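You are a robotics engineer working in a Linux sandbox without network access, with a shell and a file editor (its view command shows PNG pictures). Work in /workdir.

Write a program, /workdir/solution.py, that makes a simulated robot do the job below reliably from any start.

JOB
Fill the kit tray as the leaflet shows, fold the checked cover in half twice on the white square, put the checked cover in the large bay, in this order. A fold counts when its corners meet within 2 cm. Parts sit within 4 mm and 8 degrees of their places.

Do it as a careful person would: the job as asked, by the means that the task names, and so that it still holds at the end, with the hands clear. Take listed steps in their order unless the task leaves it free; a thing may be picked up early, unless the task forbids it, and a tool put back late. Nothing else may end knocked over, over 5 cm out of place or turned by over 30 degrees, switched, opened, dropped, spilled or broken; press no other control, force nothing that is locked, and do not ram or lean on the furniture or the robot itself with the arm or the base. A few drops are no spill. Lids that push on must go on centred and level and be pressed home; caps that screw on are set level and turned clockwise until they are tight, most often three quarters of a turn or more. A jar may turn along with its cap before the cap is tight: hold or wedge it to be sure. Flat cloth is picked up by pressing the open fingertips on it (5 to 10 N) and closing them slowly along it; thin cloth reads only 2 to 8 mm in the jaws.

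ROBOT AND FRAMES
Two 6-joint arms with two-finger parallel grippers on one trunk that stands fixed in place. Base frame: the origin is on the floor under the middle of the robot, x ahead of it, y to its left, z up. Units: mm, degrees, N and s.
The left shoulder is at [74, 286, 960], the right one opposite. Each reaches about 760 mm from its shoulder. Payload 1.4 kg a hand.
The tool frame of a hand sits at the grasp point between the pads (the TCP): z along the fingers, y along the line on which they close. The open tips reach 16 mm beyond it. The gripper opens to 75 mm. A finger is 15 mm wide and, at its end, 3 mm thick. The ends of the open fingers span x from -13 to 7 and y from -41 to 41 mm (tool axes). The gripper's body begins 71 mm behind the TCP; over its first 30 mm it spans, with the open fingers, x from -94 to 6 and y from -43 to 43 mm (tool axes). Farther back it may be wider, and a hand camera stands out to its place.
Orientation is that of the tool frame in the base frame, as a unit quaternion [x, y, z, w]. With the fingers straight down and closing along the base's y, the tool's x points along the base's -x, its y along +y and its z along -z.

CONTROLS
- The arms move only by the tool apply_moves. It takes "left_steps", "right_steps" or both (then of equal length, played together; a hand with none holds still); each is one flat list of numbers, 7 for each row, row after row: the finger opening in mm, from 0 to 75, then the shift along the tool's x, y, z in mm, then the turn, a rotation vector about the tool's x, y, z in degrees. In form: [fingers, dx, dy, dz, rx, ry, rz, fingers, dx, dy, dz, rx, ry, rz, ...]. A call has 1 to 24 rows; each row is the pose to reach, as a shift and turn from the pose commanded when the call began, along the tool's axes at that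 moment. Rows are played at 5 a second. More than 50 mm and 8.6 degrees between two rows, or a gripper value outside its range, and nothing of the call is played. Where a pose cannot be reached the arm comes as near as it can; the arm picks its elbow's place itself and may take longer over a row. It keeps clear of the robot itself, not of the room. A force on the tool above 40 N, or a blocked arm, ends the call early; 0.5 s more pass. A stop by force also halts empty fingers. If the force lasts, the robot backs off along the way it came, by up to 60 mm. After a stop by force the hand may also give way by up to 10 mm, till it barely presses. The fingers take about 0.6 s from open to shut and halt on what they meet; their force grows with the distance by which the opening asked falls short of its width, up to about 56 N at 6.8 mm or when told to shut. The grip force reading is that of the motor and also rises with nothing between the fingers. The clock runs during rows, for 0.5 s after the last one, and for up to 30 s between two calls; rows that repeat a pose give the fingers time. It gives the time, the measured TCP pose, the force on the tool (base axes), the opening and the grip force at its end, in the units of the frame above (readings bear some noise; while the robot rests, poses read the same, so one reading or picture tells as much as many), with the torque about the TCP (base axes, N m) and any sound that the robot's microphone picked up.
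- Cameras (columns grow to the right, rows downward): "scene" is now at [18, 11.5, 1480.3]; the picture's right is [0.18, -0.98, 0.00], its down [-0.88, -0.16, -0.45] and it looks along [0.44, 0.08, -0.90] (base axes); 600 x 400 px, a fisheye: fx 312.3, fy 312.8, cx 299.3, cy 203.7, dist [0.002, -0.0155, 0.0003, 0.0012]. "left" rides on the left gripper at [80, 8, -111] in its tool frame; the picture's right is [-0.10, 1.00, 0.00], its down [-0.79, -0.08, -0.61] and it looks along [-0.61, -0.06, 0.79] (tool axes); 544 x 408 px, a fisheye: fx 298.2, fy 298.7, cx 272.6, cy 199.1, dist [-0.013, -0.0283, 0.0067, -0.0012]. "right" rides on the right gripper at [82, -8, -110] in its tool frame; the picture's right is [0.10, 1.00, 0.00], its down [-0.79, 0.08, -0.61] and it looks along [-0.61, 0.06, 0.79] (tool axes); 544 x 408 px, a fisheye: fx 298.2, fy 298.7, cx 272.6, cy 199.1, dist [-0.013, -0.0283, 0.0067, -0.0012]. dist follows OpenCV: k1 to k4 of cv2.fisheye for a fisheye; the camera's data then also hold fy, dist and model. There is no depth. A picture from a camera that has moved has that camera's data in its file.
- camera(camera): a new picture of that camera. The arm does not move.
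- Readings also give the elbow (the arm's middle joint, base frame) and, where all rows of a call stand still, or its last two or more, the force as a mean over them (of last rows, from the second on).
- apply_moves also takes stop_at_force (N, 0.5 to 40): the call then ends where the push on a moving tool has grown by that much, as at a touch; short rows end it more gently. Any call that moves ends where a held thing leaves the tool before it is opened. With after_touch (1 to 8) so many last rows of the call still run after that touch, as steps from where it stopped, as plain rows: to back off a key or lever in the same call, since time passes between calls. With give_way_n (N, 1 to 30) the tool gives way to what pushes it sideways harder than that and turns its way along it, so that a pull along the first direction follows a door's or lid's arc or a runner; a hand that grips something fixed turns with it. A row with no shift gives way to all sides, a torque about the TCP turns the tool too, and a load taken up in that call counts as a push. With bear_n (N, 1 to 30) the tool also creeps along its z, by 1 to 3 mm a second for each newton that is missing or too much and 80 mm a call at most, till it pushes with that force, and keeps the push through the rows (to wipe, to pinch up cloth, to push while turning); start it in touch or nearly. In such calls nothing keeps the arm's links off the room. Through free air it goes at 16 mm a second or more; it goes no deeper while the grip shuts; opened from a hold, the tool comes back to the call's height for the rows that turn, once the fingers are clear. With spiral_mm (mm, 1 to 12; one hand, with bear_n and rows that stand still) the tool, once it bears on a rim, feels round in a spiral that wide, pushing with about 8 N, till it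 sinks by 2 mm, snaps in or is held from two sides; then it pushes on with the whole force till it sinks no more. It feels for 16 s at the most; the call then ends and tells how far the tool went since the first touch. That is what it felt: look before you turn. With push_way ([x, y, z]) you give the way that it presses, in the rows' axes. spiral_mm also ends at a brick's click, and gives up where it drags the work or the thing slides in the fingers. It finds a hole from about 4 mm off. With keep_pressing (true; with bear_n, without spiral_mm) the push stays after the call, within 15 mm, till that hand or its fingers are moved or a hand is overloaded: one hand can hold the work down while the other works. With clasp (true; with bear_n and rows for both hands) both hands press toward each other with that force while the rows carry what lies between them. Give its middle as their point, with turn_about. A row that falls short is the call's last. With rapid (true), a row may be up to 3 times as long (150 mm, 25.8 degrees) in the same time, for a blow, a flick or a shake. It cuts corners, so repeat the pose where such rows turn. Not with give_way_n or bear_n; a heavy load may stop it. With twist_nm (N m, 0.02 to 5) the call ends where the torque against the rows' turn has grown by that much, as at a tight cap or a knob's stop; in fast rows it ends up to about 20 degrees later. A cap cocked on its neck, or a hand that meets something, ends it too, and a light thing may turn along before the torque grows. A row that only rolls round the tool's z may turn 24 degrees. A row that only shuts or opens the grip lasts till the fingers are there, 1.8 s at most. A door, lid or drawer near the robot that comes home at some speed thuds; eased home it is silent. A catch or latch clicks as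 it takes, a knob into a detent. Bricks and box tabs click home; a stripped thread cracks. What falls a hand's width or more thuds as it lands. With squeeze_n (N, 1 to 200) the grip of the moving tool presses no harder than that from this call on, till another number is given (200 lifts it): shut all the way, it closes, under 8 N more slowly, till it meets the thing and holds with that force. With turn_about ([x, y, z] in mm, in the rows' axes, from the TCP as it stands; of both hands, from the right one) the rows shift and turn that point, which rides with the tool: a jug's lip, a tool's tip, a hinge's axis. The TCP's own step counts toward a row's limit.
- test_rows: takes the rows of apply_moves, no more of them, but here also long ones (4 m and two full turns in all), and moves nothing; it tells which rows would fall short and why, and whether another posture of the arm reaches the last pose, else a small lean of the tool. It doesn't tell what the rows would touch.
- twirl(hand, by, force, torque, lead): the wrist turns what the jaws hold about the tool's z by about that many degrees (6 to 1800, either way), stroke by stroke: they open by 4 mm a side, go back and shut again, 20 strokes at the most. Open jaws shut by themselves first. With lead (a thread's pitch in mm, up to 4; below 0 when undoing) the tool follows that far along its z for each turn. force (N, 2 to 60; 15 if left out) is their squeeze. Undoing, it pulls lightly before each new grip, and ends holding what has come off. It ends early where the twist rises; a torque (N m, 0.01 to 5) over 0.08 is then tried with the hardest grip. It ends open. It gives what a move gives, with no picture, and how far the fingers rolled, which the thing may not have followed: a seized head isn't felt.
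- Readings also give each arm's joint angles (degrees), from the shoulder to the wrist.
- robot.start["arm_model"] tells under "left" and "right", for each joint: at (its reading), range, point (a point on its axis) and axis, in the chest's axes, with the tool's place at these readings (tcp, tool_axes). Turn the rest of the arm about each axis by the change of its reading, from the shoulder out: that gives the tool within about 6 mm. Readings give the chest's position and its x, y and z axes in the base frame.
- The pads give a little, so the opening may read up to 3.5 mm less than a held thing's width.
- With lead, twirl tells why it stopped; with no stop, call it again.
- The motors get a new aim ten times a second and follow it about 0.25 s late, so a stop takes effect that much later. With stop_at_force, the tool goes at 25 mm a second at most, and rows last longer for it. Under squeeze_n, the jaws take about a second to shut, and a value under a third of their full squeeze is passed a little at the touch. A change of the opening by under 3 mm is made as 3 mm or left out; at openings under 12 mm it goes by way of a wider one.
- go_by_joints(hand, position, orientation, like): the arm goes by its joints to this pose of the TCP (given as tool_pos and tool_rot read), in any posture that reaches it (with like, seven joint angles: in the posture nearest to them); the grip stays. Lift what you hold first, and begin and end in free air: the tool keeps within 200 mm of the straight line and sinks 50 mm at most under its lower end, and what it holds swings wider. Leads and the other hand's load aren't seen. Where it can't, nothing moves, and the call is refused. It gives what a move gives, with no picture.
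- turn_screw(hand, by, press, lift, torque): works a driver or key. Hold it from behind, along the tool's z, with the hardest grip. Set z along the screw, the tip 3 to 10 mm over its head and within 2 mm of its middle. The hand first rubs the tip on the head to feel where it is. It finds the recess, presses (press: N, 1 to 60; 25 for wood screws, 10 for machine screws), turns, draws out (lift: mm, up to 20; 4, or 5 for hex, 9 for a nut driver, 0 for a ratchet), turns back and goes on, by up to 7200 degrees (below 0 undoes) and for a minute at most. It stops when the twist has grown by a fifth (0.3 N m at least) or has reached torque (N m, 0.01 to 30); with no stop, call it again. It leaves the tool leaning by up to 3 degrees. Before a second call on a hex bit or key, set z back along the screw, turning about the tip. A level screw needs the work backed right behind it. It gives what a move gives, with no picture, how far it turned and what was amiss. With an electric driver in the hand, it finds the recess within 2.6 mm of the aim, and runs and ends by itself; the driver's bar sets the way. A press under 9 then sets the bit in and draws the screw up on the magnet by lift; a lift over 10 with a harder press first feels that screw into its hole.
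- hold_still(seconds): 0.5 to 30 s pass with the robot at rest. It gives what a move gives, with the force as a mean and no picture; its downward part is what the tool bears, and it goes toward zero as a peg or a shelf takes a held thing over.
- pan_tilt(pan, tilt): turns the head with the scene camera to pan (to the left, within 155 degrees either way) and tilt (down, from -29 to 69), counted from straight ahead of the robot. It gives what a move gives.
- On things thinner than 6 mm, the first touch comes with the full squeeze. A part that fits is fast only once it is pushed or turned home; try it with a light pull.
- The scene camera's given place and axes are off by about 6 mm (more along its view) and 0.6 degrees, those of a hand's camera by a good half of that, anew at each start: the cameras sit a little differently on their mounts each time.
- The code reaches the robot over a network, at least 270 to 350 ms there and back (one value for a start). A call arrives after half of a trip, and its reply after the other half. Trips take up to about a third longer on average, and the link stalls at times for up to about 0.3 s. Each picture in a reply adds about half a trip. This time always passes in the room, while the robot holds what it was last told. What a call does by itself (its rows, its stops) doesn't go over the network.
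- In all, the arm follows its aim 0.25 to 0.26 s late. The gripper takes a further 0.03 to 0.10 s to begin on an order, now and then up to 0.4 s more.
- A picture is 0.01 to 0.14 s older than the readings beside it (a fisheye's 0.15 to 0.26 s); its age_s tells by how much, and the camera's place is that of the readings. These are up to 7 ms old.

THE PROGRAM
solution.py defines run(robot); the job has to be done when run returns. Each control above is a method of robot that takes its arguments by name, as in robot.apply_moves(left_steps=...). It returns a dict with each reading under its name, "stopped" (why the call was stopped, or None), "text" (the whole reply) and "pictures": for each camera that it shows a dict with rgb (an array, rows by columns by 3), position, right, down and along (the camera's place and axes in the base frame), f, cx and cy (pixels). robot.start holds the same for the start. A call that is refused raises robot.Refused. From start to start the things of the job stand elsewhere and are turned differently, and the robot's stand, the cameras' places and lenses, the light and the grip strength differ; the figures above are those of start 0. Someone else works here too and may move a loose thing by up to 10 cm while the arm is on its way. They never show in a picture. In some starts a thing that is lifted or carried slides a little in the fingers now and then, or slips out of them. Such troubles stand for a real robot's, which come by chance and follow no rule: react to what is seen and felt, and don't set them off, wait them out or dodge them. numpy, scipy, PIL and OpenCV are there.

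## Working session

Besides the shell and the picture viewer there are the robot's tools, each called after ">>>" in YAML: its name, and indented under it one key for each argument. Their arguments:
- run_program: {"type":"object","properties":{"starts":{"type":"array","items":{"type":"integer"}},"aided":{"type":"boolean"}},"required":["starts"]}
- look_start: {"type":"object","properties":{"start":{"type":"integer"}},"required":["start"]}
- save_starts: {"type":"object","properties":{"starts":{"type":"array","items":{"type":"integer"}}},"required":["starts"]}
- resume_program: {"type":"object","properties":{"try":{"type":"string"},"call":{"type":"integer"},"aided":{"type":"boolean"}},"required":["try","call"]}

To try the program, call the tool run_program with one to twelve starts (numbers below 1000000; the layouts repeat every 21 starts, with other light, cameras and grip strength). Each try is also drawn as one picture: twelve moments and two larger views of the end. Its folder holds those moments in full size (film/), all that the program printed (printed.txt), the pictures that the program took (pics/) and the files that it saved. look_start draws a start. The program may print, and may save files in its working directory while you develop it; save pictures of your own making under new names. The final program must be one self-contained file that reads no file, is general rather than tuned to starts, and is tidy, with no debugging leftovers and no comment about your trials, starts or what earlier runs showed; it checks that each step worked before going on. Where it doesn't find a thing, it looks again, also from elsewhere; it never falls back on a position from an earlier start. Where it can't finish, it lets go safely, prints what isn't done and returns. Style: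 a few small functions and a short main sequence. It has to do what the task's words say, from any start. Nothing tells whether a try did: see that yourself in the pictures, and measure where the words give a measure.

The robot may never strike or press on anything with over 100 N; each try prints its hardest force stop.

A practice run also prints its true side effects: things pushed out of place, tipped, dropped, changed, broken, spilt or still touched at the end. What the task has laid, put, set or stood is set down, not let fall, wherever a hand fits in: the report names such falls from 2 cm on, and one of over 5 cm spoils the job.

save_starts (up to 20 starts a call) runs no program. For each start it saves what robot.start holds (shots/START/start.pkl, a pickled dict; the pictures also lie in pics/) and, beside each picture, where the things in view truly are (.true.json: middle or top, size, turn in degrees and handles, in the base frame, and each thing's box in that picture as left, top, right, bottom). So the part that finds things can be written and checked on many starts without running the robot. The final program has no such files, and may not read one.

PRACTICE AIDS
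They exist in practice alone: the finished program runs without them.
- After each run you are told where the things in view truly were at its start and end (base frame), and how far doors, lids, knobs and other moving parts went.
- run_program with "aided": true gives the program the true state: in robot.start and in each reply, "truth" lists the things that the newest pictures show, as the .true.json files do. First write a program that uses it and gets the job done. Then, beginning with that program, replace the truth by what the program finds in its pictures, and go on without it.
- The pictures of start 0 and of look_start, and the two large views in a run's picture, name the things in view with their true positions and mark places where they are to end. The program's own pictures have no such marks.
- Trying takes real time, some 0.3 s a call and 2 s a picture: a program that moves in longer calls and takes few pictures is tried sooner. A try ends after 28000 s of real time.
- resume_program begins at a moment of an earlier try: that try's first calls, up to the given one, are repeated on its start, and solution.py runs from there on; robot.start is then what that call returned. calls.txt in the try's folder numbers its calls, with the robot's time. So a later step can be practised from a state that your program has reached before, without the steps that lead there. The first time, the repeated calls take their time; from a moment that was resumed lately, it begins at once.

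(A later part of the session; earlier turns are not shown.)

View /workdir/m.png

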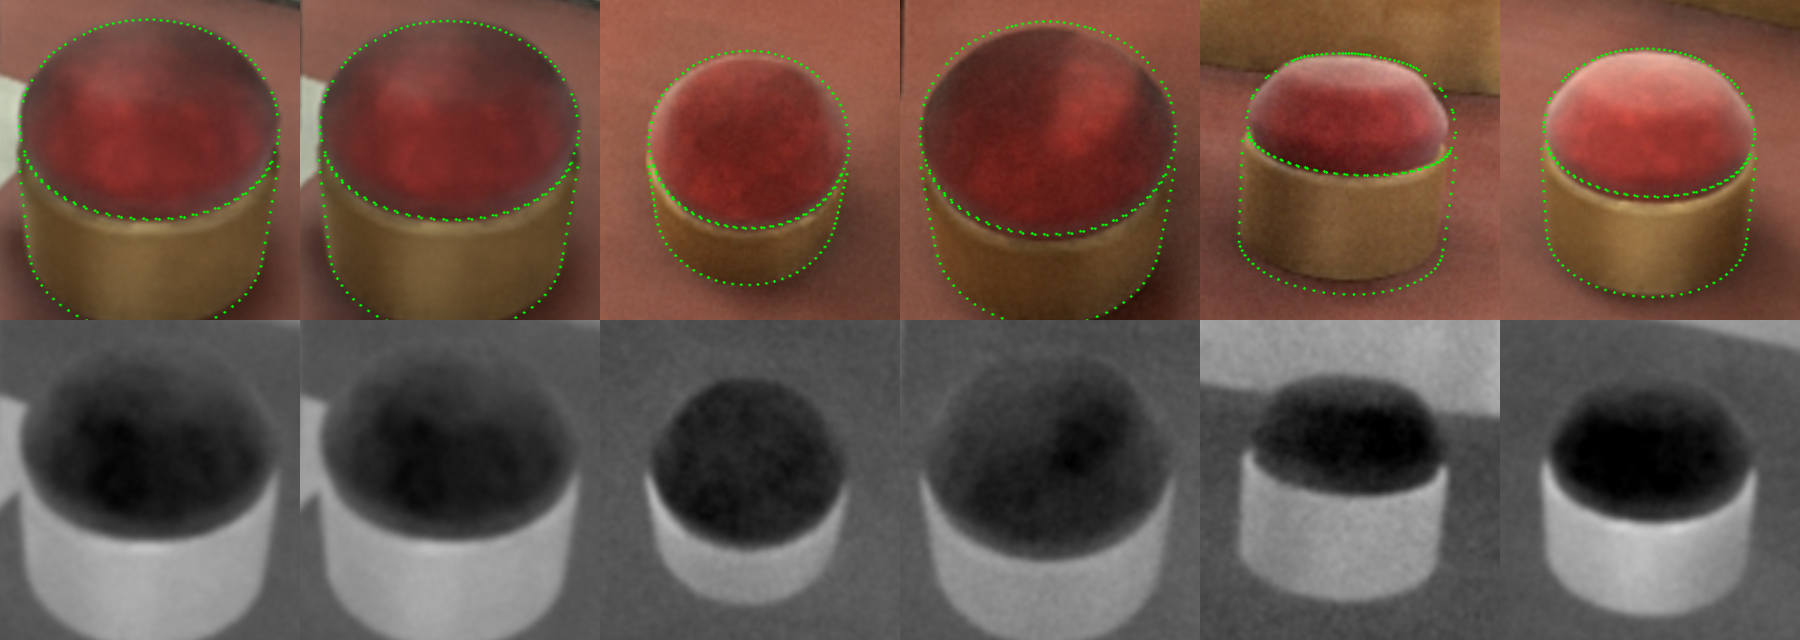

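```bash
cd /workdir; wc -l src/* exp/* | tail -40; cat src/a_geometry.py src/b_vision.py
```

```text
    94 src/d_bench.py
   250 src/e_arm.py
    57 src/f_calibrate.py
   224 src/g_kit.py
   306 src/h_cloth.py
    62 exp/cloth1.py
    38 exp/cloth2.py
    17 exp/cloth3.py
    16 exp/cloth4.py
    15 exp/cloth5.py
    34 exp/clothlib.py
    19 exp/collect.py
    47 exp/common.py
     8 exp/g1.py
    22 exp/g2.py
    17 exp/g3.py
    12 exp/g4.py
    19 exp/g5.py
     7 exp/g6.py
    21 exp/g7.py
    33 exp/g8.py
    31 exp/g9.py
    44 exp/h1.py
    37 exp/h1lib.py
    71 exp/h2.py
    13 exp/k1.py
    28 exp/k2.py
     9 exp/k3.py
     9 exp/k4.py
     9 exp/k5.py
    34 exp/k6.py
    21 exp/k7.py
    35 exp/k8.py
    24 exp/k9.py
    18 exp/kitlib.py
    15 exp/p1.py
    37 exp/p2.py
    19 exp/p3.py
    14 exp/probe.py
  2400 total
"""Fill the kit tray, fold the checked cover twice and lay it in the large bay."""
from functools import lru_cache
from itertools import product

import cv2
import numpy as np
from scipy import ndimage
from scipy.optimize import least_squares
from scipy.spatial.distance import cdist
from scipy.spatial.transform import Rotation

TABLE = 740.0
UP = np.array([0.0, 0.0, 1.0])


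class Trouble(Exception):
    """A step did not work out."""


# ---------------------------------------------------------------- geometry

def turn(vector):
    return Rotation.from_rotvec(vector, degrees=True).as_matrix()


def turn_of(matrix):
    return Rotation.from_matrix(matrix).as_rotvec(degrees=True)


def about(axis, degrees):
    c, s = np.cos(np.radians(degrees)), np.sin(np.radians(degrees))
    i, j = (axis + 1) % 3, (axis + 2) % 3
    m = np.zeros(np.shape(c) + (3, 3))
    m[..., axis, axis], m[..., i, i], m[..., i, j], m[..., j, i], m[..., j, j] = 1, c, -s, s, c
    return m


def dot(a, b):
    return (a * b).sum(-1)


def norm(v):
    return np.linalg.norm(v, axis=-1)


def unit(v):
    return v / (norm(v)[..., None] + 1e-12)


def heading(v):
    return np.degrees(np.arctan2(v[..., 1], v[..., 0]))


def wrap(degrees):
    return (degrees + 180) % 360 - 180


def at(xy, height=0.0):
    """The point that lies so high over the table at xy."""
    return np.array([xy[0], xy[1], TABLE + height])


DOWN = np.diag([-1.0, 1.0, -1.0])


def facing(yaw, tilt=0.0):
    """Fingers down, jaws level, the hand's camera looking toward yaw and the tips leaning that way by tilt."""
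    return about(2, yaw) @ about(1, -tilt) @ DOWN


# ---------------------------------------------------------------- kinematics

SHOULDER = {'left': np.array([60.0, 300.0, 960.0]), 'right': np.array([60.0, -300.0, 960.0])}
WRIST = np.array([44.0, 0.0, 166.3])
UPPER_ARM, FOREARM = 264.0, np.array([245.0, 0.0, 60.0])
LOWEST = np.array([-115.0, -60.0, 20.0, -85.0, -85.0, -114.0])
HIGHEST = np.array([115.0, 114.0, 165.0, 85.0, 85.0, 114.0])


def links(q):
    """Elbow, wrist and TCP from the shoulder, and the tool's axes, at the joint angles q (or at many such)."""
    yaw, lift, bend, pitch, side, roll = np.moveaxis(q, -1, 0)
    r = about(2, yaw)
    elbow = 20 * r[..., 0] + (r @ about(1, lift))[..., 2] * UPPER_ARM
    wrist = elbow + r @ about(1, lift + bend - 90) @ FOREARM
    r = r @ about(1, lift + bend + pitch - 180)
    tool = r @ about(0, side) @ about(2, roll) @ DOWN
    return elbow, wrist, wrist - 74 * r[..., 2] + tool @ WRIST, tool


def solve(p, r):
    """The joint angles that put the TCP at p from the shoulder; a straight arm where it is too far."""
    w = p - r @ WRIST
    yaw = heading(w)
    m = about(2, -yaw) @ r @ DOWN
    pitch, side, roll = np.degrees([np.arctan2(m[..., 0, 2], m[..., 2, 2]), -np.arcsin(np.clip(m[..., 1, 2], -1, 1)),
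                                    np.arctan2(m[..., 1, 0], m[..., 1, 1])])
    out, up = norm(w[..., :2]) - 20 + 74 * np.sin(np.radians(pitch)), w[..., 2] + 74 * np.cos(np.radians(pitch))
    fore = norm(FOREARM)
    bend = np.arccos(np.clip((out ** 2 + up ** 2 - UPPER_ARM ** 2 - fore ** 2) / (2 * UPPER_ARM * fore), -1, 1))
    lift = np.degrees(np.arctan2(out, up) - np.arctan2(fore * np.sin(bend), UPPER_ARM + fore * np.cos(bend)))
    elbow = np.degrees(bend + np.arctan2(FOREARM[2], FOREARM[0]))
    return np.stack([yaw, lift, elbow, pitch + 180 - lift - elbow, side, roll], -1)


def in_range(q, margin=0.0):
    return ((q > LOWEST + margin) & (q < HIGHEST - margin)).all(-1)


# ---------------------------------------------------------------- pictures

class View:
    """A fisheye picture and the pose (p, r) of its camera. red and blue are logs of their ratio to green."""

    def __init__(self, picture):
        self.rgb = np.asarray(picture['rgb'], np.float32)
        self.p = np.array(picture['position'], float)
        self.r = Rotation.from_matrix(np.array([picture[k] for k in ('right', 'down', 'along')]).T).as_matrix()
        self.focal = np.array([picture['f'], picture['fy']])
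        self.centre = np.array([picture['cx'], picture['cy']])
        self.dist = np.array(picture['dist'])
        self.soft = cv2.GaussianBlur(self.rgb, (0, 0), 0.7)
        red, green, blue = np.moveaxis(np.log(self.soft + 6), 2, 0)
        self.red, self.blue, self.light = red - green, blue - green, self.soft.max(2)

    def stretch(self, angle):
        s, k = angle * angle, self.dist
        return 1 + s * (k[0] + s * (k[1] + s * (k[2] + s * k[3])))

    def pixels(self, points):
        """Where points in the camera's own axes show."""
        off = np.hypot(points[..., 0], points[..., 1]) + 1e-9
        angle = np.minimum(np.arctan2(off, points[..., 2]), 1.4)
        return points[..., :2] * (angle * self.stretch(angle) / off)[..., None] * self.focal + self.centre

    def own(self, points):
        return (np.asarray(points, float) - self.p) @ self.r

    def project(self, points):
        return self.pixels(self.own(points))

    def rays(self, pixels):
        m = (np.asarray(pixels, float) - self.centre) / self.focal
        angle = off = norm(m) + 1e-9
        for _ in range(6):
            angle = off / self.stretch(angle)
        return np.concatenate([m * (np.sin(angle) / off)[..., None], np.cos(angle)[..., None]], -1) @ self.r.T

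    def on_level(self, pixels, height):
        rays = self.rays(pixels)
        return self.p + rays * ((TABLE + height - self.p[2]) / rays[..., 2])[..., None]


def sample(image, pixels):
    """The image at the pixels; zero outside it."""
    flat = pixels.astype(np.float32).reshape(-1, pixels.shape[-2], 2)
    return cv2.remap(image, flat, None, cv2.INTER_LINEAR).reshape(pixels.shape[:-1] + image.shape[2:])


def blur(image, sigma):
    return cv2.GaussianBlur(image.astype(np.float32), (0, 0), sigma)


def disc(radius):
    return cv2.getStructuringElement(cv2.MORPH_ELLIPSE, (2 * radius + 1, 2 * radius + 1))


def grow(mask, radius):
    return cv2.dilate(mask.astype(np.uint8), disc(radius)) > 0


def shrink(mask, radius):
    return cv2.erode(mask.astype(np.uint8), disc(radius)) > 0


def dark(view):
    """The robot's own dark grey, and the black corners of the picture."""
    rgb = blur(view.rgb, 1.2)
    top = rgb.max(2)
    return grow(shrink(((top - rgb.min(2) < 0.25 * top) & (top < 135)) | (top < 35), 1), 1)


def unhidden(view):
    usable = ~grow(dark(view), 3)
    usable[:3] = usable[-3:] = usable[:, :3] = usable[:, -3:] = False
    return usable


def wood(view):
    return (view.red + view.blue < 0.08) & (view.red - view.blue > 0.33) & (view.red > 0) & (view.light > 50)


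def table_red(view):
    return (view.red + view.blue > 0.1) & (view.red > 0.22) & (view.blue < 0.05)


def white(view):
    return (view.soft.min(2) > 0.7 * view.light) & (view.light > 115)


def teal(view):
    return (view.red < -0.28) & (abs(view.blue) < 0.3) & (view.light > 40)


# An outline is an array of samples: a point, a point farther along the edge and a point on its darker side.

def straight(a, b, outward, spacing=6.0):
    a, b = np.array(a, float), np.array(b, float)
    n = max(2, int(norm(b - a) / spacing))
    points = a + (b - a) * ((np.arange(n) + 0.5) / n)[:, None]
    return np.stack([points, points + 0.2 * unit(b - a), points + 0.2 * np.array(outward)], 1)


def circle(centre, radius, outward=1, n=36):
    a = np.arange(n) * 2 * np.pi / n
    spokes = np.stack([np.cos(a), np.sin(a), 0 * a], 1)
    points = np.array(centre) + radius * spokes
    return np.stack([points, points + 0.2 * np.cross(UP, spokes), points + 0.2 * outward * spokes], 1)


def edge_points(view, shades, outline, span, usable):
    """For each sample, the sharpest fall of its shade within span pixels across it: place, normal, whether found."""
    seen = view.pixels(outline)
    start, along = seen[:, 0], unit(seen[:, 1] - seen[:, 0])
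    across = along[:, ::-1] * [-1, 1]
    across *= np.sign((across * (seen[:, 2] - start)).sum(1))[:, None]
    steps = np.arange(-span - 1, span + 1.01, 0.5)
    spots = start[:, None] + across[:, None] * steps[:, None]
    profiles = np.array([sum(sample(shade, spots + k * along[:, None]) for k in (-1, 0, 1)) / 3 for shade, _ in shades])
    rows = np.arange(len(outline))
    profile = profiles[np.searchsorted(np.cumsum([count for _, count in shades]), rows, 'right'), rows]
    fall = profile[:, :-2] - profile[:, 2:]
    best = fall[:, 1:-1].argmax(1) + 1
    before, peak, after = fall[rows, best - 1], fall[rows, best], fall[rows, best + 1]
    offset = steps[best + 1] + 0.25 * (before - after) / np.minimum(before - 2 * peak + after, -1e-6)
    visible = sample(usable, start[None])[0] > 0.99
    return start + across * offset[:, None], across, visible & (peak >= np.maximum(before, after)) & (peak > 0.02), visible


def fit_outline(view, shades, model, spread, spans, usable):
    """Fit the numbers of model, zero to within spread, to the edges. Gives them and each sample's fit and sight.

    shades holds images, each with the count of samples that show in it."""
    x = np.zeros(len(spread))
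    usable = usable.astype(np.float32)
    for span in spans:
        targets, across, found, visible = edge_points(view, shades, model(x), span, usable)

        def misses(y):
            return ((view.pixels(model(y)[:, 0]) - targets) * across).sum(1)
        slopes = np.stack([(misses(x + 0.01 * e) - misses(x)) / 0.01 for e in np.eye(len(x))], 1)
        for _ in range(4):
            miss = misses(x)
            weights = found / (1 + (miss / (0.25 * span)) ** 2) / span ** 2
            prior = 1 / np.array(spread, float) ** 2
            x = x - np.linalg.solve(slopes.T @ (slopes * weights[:, None]) + np.diag(prior),
                                    slopes.T @ (weights * miss) + prior * x)
    return x, found & (abs(misses(x)) < 0.8), visible


def brightness(view):
    light = view.soft[..., 1] ** 1.5
    return light / (1.5 * blur(light, 12) + 10)


# ---------------------------------------------------------------- the tray

TRAY_HALF = np.array([100.0, 163.0])
WALL_TOP, CUP_TOP, PEG_TOP, FLOOR = 26.0, 19.0, 36.0, 5.0
WALLS = [((-98, -161), (-98, 161)), ((98, -161), (98, 161)), ((-98, -161), (98, -161)), ((-98, 161), (98, 161)),
         ((-98, 31), (98, 31))]
CUPS = [((0, 66), 13.8), ((-64, 66), 27.1), ((-64, 128), 24.95)]
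PEGS = [(64, 128), (64, 66), (0, 128)]


def tray_outline(half=2.0):
    """Both edges of the light tops of the walls and cups, about the tray's middle on the table."""
    parts = []
    for a, b in WALLS:
        a, b = np.array([*a, WALL_TOP]), np.array([*b, WALL_TOP])
        along = unit(b - a)
        for side in (np.cross(UP, along), -np.cross(UP, along)):
            parts.append(straight(a + 4 * along + half * side, b - 4 * along + half * side, side))
    for centre, radius in CUPS:
        parts += [circle([*centre, CUP_TOP], radius + s * half, s) for s in (1, -1)]
    return np.concatenate(parts)


TRAY_EDGES, TRAY_RIDGES = tray_outline(), tray_outline(0.0)[::3, 0]


def fit_tray(view, p, r, spans, usable):
    """Refine the tray's pose (p, r) in the camera's axes. Also gives the share and count of the edges that fit."""
    def model(x):
        return TRAY_EDGES @ (r @ turn(x[3:])).T + p + x[:3]
    x, good, visible = fit_outline(view, [(brightness(view), np.inf)], model, [30] * 3 + [8] * 3, spans, usable)
    return p + x[:3], r @ turn(x[3:]), good.sum() / max(visible.sum(), 1), good.sum()


def ridges(view, width):
    light = np.log(view.soft[..., 1] + 10)
    return np.minimum(cv2.morphologyEx(light, cv2.MORPH_TOPHAT, disc(width)), 0.2) * wood(view)


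def search_tray(view, p, r, usable):
    """The tray's pose in a hand camera's axes, where the camera may point some degrees off."""
    ridge = blur(ridges(view, 5) * usable, 2.5)
    grid = np.arange(-9, 9.1, 0.75)
    guesses = []
    for roll in np.arange(-7.5, 7.6, 1.5):
        spins = turn([(a, b, roll) for a in grid for b in grid])
        scores = sample(ridge, view.pixels((TRAY_RIDGES @ r.T + p) @ spins.transpose(0, 2, 1))).sum(1)
        guesses += [(scores[i], spins[i]) for i in np.argsort(-scores)[:1]]
    guesses.sort(key=lambda guess: -guess[0])
    fits = [fit_tray(view, spin @ p, spin @ r, (6, 5, 4, 3, 2, 2), usable) for _, spin in guesses[:3]]
    return max(fits, key=lambda fit: fit[3])


# ---------------------------------------------------------------- the table as the head sees it

SQUARE_HALF = 182.0
LEAFLET = np.array([[-96.0, -210, 0], [-96, 210, 0], [58, 210, 265], [58, -210, 265]])


def placed(points, place):
    """Points of a thing that stands on the table at place = (x, y, yaw)."""
    return points @ about(2, place[2]).T + at(place)


def rectangle(half_x, half_y, height=0.0):
    return np.array([[-half_x, -half_y, height], [-half_x, half_y, height], [half_x, half_y, height],
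                     [half_x, -half_y, height]])


def border(corners, spacing=6.0):
    """The outline of a flat, light polygon."""
    middle = corners.mean(0)
    return np.concatenate([straight(a, b, unit((a + b) / 2 - middle), spacing)
                           for a, b in zip(corners, np.roll(corners, -1, 0))])


def scan(view, terms, low, high, steps):
    """The place (x, y, yaw) from low to high at which the terms (image, points) add up highest, and that sum."""
    low, high, steps = (np.array(a, float) for a in (low, high, steps))
    for _ in range(2):
        xs, ys, yaws = (np.arange(a, b + 1e-6, step) for a, b, step in zip(low, high, steps))
        spots = np.stack(np.meshgrid(xs, ys, [TABLE], indexing='ij'), -1).reshape(-1, 1, 3)
        scores = np.array([sum(sample(image, view.project(spots + points @ about(2, yaw).T)).mean(1)
                               for image, points in terms) for yaw in yaws])
        i, j = np.unravel_index(scores.argmax(), scores.shape)
        best = np.array([*spots[j, 0, :2], yaws[i]])
        reach = steps * (high > low)
        low, high, steps = best - reach, best + reach, steps / 4
    return best, scores.max()


def scan_shape(view, inside, outside, corners, low, high, steps):
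    """Find a polygon that has one thing just inside its border and another just outside."""
    rim = border(corners, 45)
    out = 70 * (rim[:, 2] - rim[:, 0])
    return scan(view, [(blur(inside, 1.5), rim[:, 0] - out), (blur(outside, 1.5), rim[:, 0] + out)], low, high, steps)


def scan_tray(view):
    return scan_shape(view, wood(view), ~wood(view), rectangle(*TRAY_HALF, 20), (180, -480, -24), (640, 160, 24),
                      (12, 12, 6))


def place_tray(view):
    tray, sure = scan_tray(view)
    if sure < 1.1:
        raise Trouble('the tray is not in sight')
    return tray + fit_outline(view, [(brightness(view), np.inf)], lambda x: view.own(placed(TRAY_EDGES[::2], tray + x)),
                              (10, 10, 2), (3, 2, 2, 1.5, 1.5), unhidden(view))[0]


def scan_table(view):
    """The places of the tray, the white square and the leaflet's stand."""
    tray, sure = scan_tray(view)
    square, surer = scan_shape(view, white(view) + 0.6 * grow(teal(view), 2), table_red(view),
                               rectangle(SQUARE_HALF, SQUARE_HALF), (250, -100, -6), (620, 500, 6), (12, 12, 6))
    if min(sure, surer) < 1.2:
        raise Trouble('the tray or the white square is not in sight')
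    leaflet, _ = scan_shape(view, white(view), ~white(view), LEAFLET, (square[0] + 200, -250, -6),
                            (square[0] + 500, 500, 6), (12, 12, 6))
    return tray, square, leaflet


def level_head(view, tray, square):
    """Correct the head camera's pose by the tray's and the square's edges. Gives the correction and both places."""
    edges = border(rectangle(SQUARE_HALF, SQUARE_HALF))

    def model(x):
        points = np.concatenate([placed(TRAY_EDGES[::2], tray + x[6:9]), placed(edges, square + x[9:])])
        return (points - view.p - x[:3]) @ turn(x[3:6]) @ view.r
    usable = ~grow(teal(view), 4) & ~grow(dark(view), 2)
    x, _, _ = fit_outline(view, [(brightness(view), np.inf)], model, [6, 6, 9, .6, .6, .6] + [10, 10, 2] * 2,
                          (3, 2, 2, 1.5, 1.5), usable)
    return x[:6], tray + x[6:9], square + x[9:]


# ---------------------------------------------------------------- the gripper in its own camera

def finger_outline(width):
    tip, knee, root = np.array([[6.7, 2.8, 14.4], [7.0, 7.4, -12.8], [7.0, 20.3, -44.0]])
    inner, heel, back = np.array([[6.7, 0.0, 14.4], [-7.0, 0.1, 14.7], [-45.0, 0.8, -37.0]])
    edges = [(tip, knee, (0, -1, 0), 2.5), (knee, root, (0, -1, 0), 2.2), (inner, heel, (0, 1, 0), 2.5),
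             (heel, back, (0, 1, 0), 3.5), (inner, tip, (-1, 0, -1), 0.7)]
    one = np.concatenate([straight(0.9 * a + 0.1 * b, 0.1 * a + 0.9 * b, side, step) for a, b, side, step in edges])
    one = one + [0, width / 2, 0]
    return np.concatenate([one, one * [1, -1, 1]])


def fit_mount(view, p, r, width):
    """Where the camera, given as (p, r) in the tool's axes, really sits, by the fingers' outline in its picture."""
    edges = finger_outline(width)
    shade = view.light / 150
    grid = np.arange(-12, 12.1, 1.5)
    shifts = np.stack(np.meshgrid(grid, grid, grid), -1).reshape(-1, 1, 3)
    soft, inward = blur(shade, 1.2), 6 * (edges[:, 2] - edges[:, 0])
    contrast = sum(s * sample(soft, view.pixels((edges[:, 0] - s * inward - p - shifts) @ r)) for s in (1, -1))
    p = p + shifts[np.minimum(contrast, 0.4).mean(1).argmax(), 0]
    x, good, _ = fit_outline(view, [(shade, np.inf)], lambda x: (edges - p - x[:3]) @ turn(x[3:]) @ r,
                             [3] * 3 + [0.2] * 3, (3, 2, 2, 2), np.ones(shade.shape))
    return p + x[:3], good.mean()
```

```bash
cd /workdir; cat src/c_parts.py src/d_bench.py
```

```text
# ---------------------------------------------------------------- finding the parts

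def tinted(view, hue, width, least):
    """How much each pixel has this hue, and at least this strength of it; the table's red sets the white balance."""
    table = table_red(view)
    red, blue = view.red - np.median(view.red[table]) + 0.39, view.blue - np.median(view.blue[table]) - 0.055
    off = wrap(np.degrees(np.arctan2(blue, red)) - hue) / width
    return (np.exp(-off ** 4) * np.clip((np.hypot(red, blue) - least) / 0.12, 0, 1) * (view.light > 35)).astype(np.float32)


def ring(radius, height, degrees):
    return [(radius * np.cos(a), radius * np.sin(a), height) for a in np.radians(degrees)]


def toward(view, feet, ups):
    """Axes for parts that stand on feet: z along ups, x toward the camera."""
    across = unit(np.cross(ups, view.p - feet))
    return np.stack(np.broadcast_arrays(np.cross(across, ups), across, ups), -1)


class Band:
    """A stretch of one colour on a part. mix weighs red, green and blue so that it is lighter than all around it."""

    def __init__(self, tint, mix, profile, topped=True):
        self.tint, self.mix, self.topped = tint, np.array(mix, np.float32), topped
        self.surface = np.array([ring(radius, height, range(0, 360, 5)) for height, radius in profile]).reshape(-1, 3)
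        (low, wide), (high, narrow) = profile[0], profile[-1]
        levels = [(z, np.interp(z, *np.transpose(profile))) for z in np.linspace(low + 2.5, high - 2.5, 4)]
        self.side = [point for z, radius in levels for point in ring(radius, z, (-55, 0, 55))]
        self.outside = [point for z, radius in levels for point in ring(radius + 4, z, (-90, 90))]
        self.outside += ring(wide + 2, low - 2, (-40, -15, 15, 40))

    def outline(self, view, foot, axes):
        """The band's edges, in the part's own axes."""
        hull = self.surface[cv2.convexHull(view.project(self.surface @ axes.T + foot).astype(np.float32),
                                           returnPoints=False)[:, 0]]
        edges = np.concatenate([straight(a, b, unit((a + b) / 2 - hull.mean(0)), 3.0)[::1 + (norm(b - a) < 6)]
                                for a, b in zip(hull, np.roll(hull, -1, 0))])
        if self.topped:
            return edges
        high, radius = self.surface[-1, 2], norm(self.surface[-1, :2])
        near = circle((0, 0, high), radius, n=72)[np.r_[-14:15]]
        near[:, 2] = near[:, 0] + 0.2 * UP
        return np.concatenate([edges[edges[:, 0, 2] < high - 2], near])


class Part:
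    """A round part. It belongs at seat in the tray, where it is guided from the height entry down."""

    def __init__(self, name, radius, height, seat, entry, grip, bands, labelled=False):
        self.name, self.radius, self.height, self.entry, self.grip, self.bands = name, radius, height, entry, grip, bands
        self.seat = np.array([*seat, FLOOR])
        self.labelled, self.foot, self.up, self.lettering = labelled, None, UP, None

    def post(self):
        top = self.foot + self.height * self.up
        return *self.foot[:2], *top[:2], self.radius, max(self.foot[2], top[2]) - TABLE + self.radius * norm(self.up[:2])

    def shape(self, foot, up):
        """Points round the part's foot and top."""
        side = unit(np.cross(up, [0.3, 0.1, 0.01]))
        rims = [ring(self.radius + 1, height, range(0, 360, 30)) for height in (0, self.height)]
        return np.reshape(rims, (-1, 3)) @ np.array([side, np.cross(up, side), up]) + foot

    def match(self, view, feet, ups=UP, usable=1.0):
        """How well the part's colours fit the picture, from 0 to 1, if it stands on each of feet."""
        axes = toward(view, feet, ups).swapaxes(-1, -2)

        def share(likeness, points):
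            return sample(blur(likeness * usable, 0.6), view.project(feet[:, None] + np.array(points) @ axes)).mean(1)
        bands = [(band, tinted(view, *band.tint)) for band in self.bands if band.tint]
        sides = np.mean([share(likeness, band.side) - share(likeness, band.outside) for band, likeness in bands], 0)
        top = share(np.maximum(bands[0][1], white(view)), ring(0.6 * self.radius, self.height - 2, range(30, 360, 60)))
        beyond = share(bands[0][1], ring(self.radius + 4, self.height + 3, (140, 180, 220)))
        return sides * (0.5 + 0.5 * top - 0.3 * beyond)

    def fit(self, view, foot, up, ways, spans=(7, 5, 3, 2, 2)):
        """Fit the part's edges. ways holds shifts and turns as big as they may be. Gives foot, up and the count that fit."""
        axes = toward(view, foot, up)
        outlines = [band.outline(view, foot, axes) for band in self.bands]
        shades = [(view.soft @ band.mix / 100, len(outline)) for band, outline in zip(self.bands, outlines)]
        edges, ways = (np.concatenate(outlines) - self.grip * UP) @ axes.T, np.array(ways, float)

        def model(x):
            return view.own(edges @ turn(x @ ways[:, 3:]).T + foot + self.grip * up + x @ ways[:, :3])
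        x, good, _ = fit_outline(view, shades, model, np.ones(len(ways)), spans, unhidden(view))
        leant = turn(x @ ways[:, 3:]) @ up
        return foot + x @ ways[:, :3] + self.grip * (up - leant), leant, good.sum()


def covered(view, points):
    """The pixels behind the convex shape that the points span."""
    hull = cv2.convexHull(view.project(points).astype(np.int32))
    return cv2.fillConvexPoly(np.zeros(view.light.shape, np.uint8), hull, 1) > 0


def patch(middle, reach, step):
    """A level grid of points round middle."""
    offsets = np.arange(-reach, reach + 0.01, step)
    return middle + np.stack(np.meshgrid(offsets, offsets, [0], indexing='ij'), -1).reshape(-1, 3)


def read_label(view, top):
    """The heading along which the lettering on the tin's lid runs."""
    rows, columns = np.mgrid[-24:25, -68:69] / 4
    green = np.log(view.rgb[..., 1] + 10)

    def label(degrees):
        return sample(green, view.project(top + np.stack([columns, -rows, 0 * rows], -1) @ about(2, degrees).T))
    word = cv2.putText(np.zeros((32, 122), np.float32), 'BUTTONS', (0, 26), cv2.FONT_HERSHEY_SIMPLEX, 1, 1, 3)
    word = blur(cv2.resize(word, (112, 24)), 1.5)
    axis = max(range(180), key=lambda degrees: label(degrees).mean())
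    return min((axis, axis - 180), key=lambda d: cv2.matchTemplate(label(d)[6:-6], word, cv2.TM_CCOEFF_NORMED).min())


def spool(name, hue, mix, radius, height, seat):
    return Part(name, radius, height, seat, PEG_TOP, height - 14,
                [Band((hue, 22, 0.1), mix, [(2.5, radius - 1), (height - 4.5, radius - 1)], topped=False),
                 Band(None, mix, [(height - 0.01, radius - 2.3), (height, radius - 2.3)])])


def kit():
    """The parts, in the order of the leaflet's steps."""
    dome = [(28, 22.8), (31, 23.3), (35, 22.4), (39, 20), (43, 15), (45, 8)]
    return [spool('pink spool', 30, (0.5, -2, 1.5), 17, 56, PEGS[0]),
            spool('teal spool', 172, (-1.5, 0.75, 0.75), 17, 56, PEGS[1]),
            Part('needle tube', 11.3, 58, CUPS[0][0], CUP_TOP, 42,
                 [Band((235, 25, 0.15), (-1, 1.3, -0.3), [(0, 11.15), (56, 11.15), (57.5, 9.7)])]),
            spool('braid reel', 276, (0.1, 0.9, -1), 25, 40, PEGS[2]),
            Part('pincushion', 24, 45, CUPS[1][0], CUP_TOP, 24,
                 [Band((-7, 22, 0.48), (0.15, -0.3, 0.15), dome),
                  Band((303, 20, 0.15), (-0.6, 2, -1.4), [(0, 24), (27, 24), (28, 23)], topped=False)]),
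            Part('button tin', 22, 40, CUPS[2][0], CUP_TOP, 28,
                 [Band((64, 20, 0.15), (-0.3, -0.7, 1), [(29, 22), (39, 22), (40, 21)])], labelled=True)]


# ---------------------------------------------------------------- keeping clear

@lru_cache
def hand_balls(opening):
    """Balls (x, y, z, radius) that cover the fingers, the gripper's body and its camera, in the tool's axes."""
    levels, back, thick = np.array([[-62, -44, -37, -13, 15.5], [-94, -94, -46, -28, -8], [20.3, 20.3, 17, 7.4, 2.8]])
    balls = [(x, side * (opening / 2 + t), z, 0) for z in (15.5, 11, 6, 0, -6, -13, -21, -29, -37, -44, -62)
             for x in np.linspace(np.interp(z, levels, back), 7, 4) for t in (0, np.interp(z, levels, thick))
             for side in (1, -1)]
    balls += [(x, y, z, 10) for x in (-84, -60, -30, -4) for y in (-33, 0, 33) for z in (-68, -95)]
    balls += [(x, 0, -130, 14) for x in (15, 38, 61)]
    return np.array(balls + [(-44, 0, -125, 42), (-44, 0, -166, 40), (92, 0, -123, 23)], float)


def gap_between(a, b):
    return (cdist(a[:, :3], b[:, :3]) - a[:, 3:] - b[:, 3]).min()


class Bench:
    """What stands on the table: places (x, y, yaw) of the fixtures, and the parts."""

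    def __init__(self, robot):
        self.robot, self.head_error = robot, np.zeros(6)
        self.tray = self.square = self.leaflet = None
        self.parts, self.arms = kit(), []

    def look(self, park=True):
        """The head's view of the table, with the arms out of its way."""
        for arm in self.arms * park:
            arm.park()
        view = View(self.robot.camera(camera='scene')['pictures']['scene'])
        view.p, view.r = view.p + self.head_error[:3], turn(self.head_error[3:]) @ view.r
        return view

    def survey(self):
        """Look where the tray and the parts stand now."""
        view = self.look()
        self.tray = place_tray(view)
        cover, _ = scan_shape(view, teal(view), ~teal(view), rectangle(150, 150), self.square - [132, 132, 42],
                              self.square + [132, 132, 42], (12, 12, 6))
        self.cover, self.view = placed(rectangle(158, 158), cover), view
        feet = patch(placed(np.array([150, -280, 0]), self.square), 520, 5)
        feet = feet[(feet[:, 0] > self.square[0] - 230) & (feet[:, 0] < self.leaflet[0] + 130)]
        for part in self.parts:
            if not self.spot(view, part, feet):
                part.foot = None

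    def spot(self, view, part, feet):
        """Find the part on or near one of feet."""
        pictures = LEAFLET + 0.12 * np.roll(LEAFLET, 2, 0) * [1, -1, 1] - 0.12 * LEAFLET
        usable = ~covered(view, placed(pictures, self.leaflet))
        if 'teal' in part.name:
            usable &= ~covered(view, self.cover)
        feet = patch(feet[part.match(view, feet, UP, usable).argmax()], 6, 1.5)
        scores = part.match(view, feet, UP, usable)
        NOTE('spot', None, part=part, score=scores.max(), foot=feet[scores.argmax()])
        if scores.max() < 0.3:
            return False
        foot = feet[scores.argmax()]
        if norm(foot - view.p) < 400:
            foot = part.fit(view, foot, UP, np.diag([4, 4, 1.5, 0.3, 0.3, 0])[:5])[0]
        if part.foot is None or norm(foot - part.foot) > 12:
            part.lettering = None
        part.foot, part.up = foot, UP
        return True

    def seat(self, part):
        return placed(part.seat, self.tray)

    def posts(self, but):
        """Upright obstacles as rows (x, y of one end, x, y of the other, radius, height)."""
        shapes = [(a, b, 2, WALL_TOP) for a, b in WALLS] + [(c, c, radius + 2, CUP_TOP) for c, radius in CUPS]
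        shapes += [(c, c, 5, PEG_TOP) for c in PEGS]
        posts = [(*placed(np.array([*a, 0]), self.tray)[:2], *placed(np.array([*b, 0]), self.tray)[:2], *size)
                 for a, b, *size in shapes]
        return np.array(posts + [part.post() for part in self.parts if part is not but and part.foot is not None], float)

    def clearance(self, balls, but=None):
        """The least room that the balls leave to the table and all on it but one part."""
        points, radii = balls[:, :3] - TABLE * UP, balls[:, 3]
        room = points[:, 2]
        if self.tray is not None:
            posts = self.posts(but)
            offset, span = points[:, None, :2] - posts[:, :2], posts[:, 2:4] - posts[:, :2]
            share = np.clip((offset * span).sum(2) / ((span * span).sum(1) + 1e-9), 0, 1)
            beside, above = norm(offset - share[..., None] * span) - posts[:, 4], points[:, 2:] - posts[:, 5]
            gaps = np.where((beside > 0) & (above > 0), np.hypot(beside, above), np.maximum(beside, above))
            own = (balls[:, :3] - at(self.leaflet)) @ about(2, self.leaflet[2])
            front = (own - LEAFLET[0]) @ unit(np.cross(LEAFLET[3] - LEAFLET[0], [0, 1, 0]))
            stand = np.max([front, abs(own[:, 1]) - LEAFLET[1, 1], own[:, 2] - LEAFLET[2, 2]], 0)
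            room = np.min([room, gaps.min(1), stand - 8], 0)
        return (room - radii).min()
```

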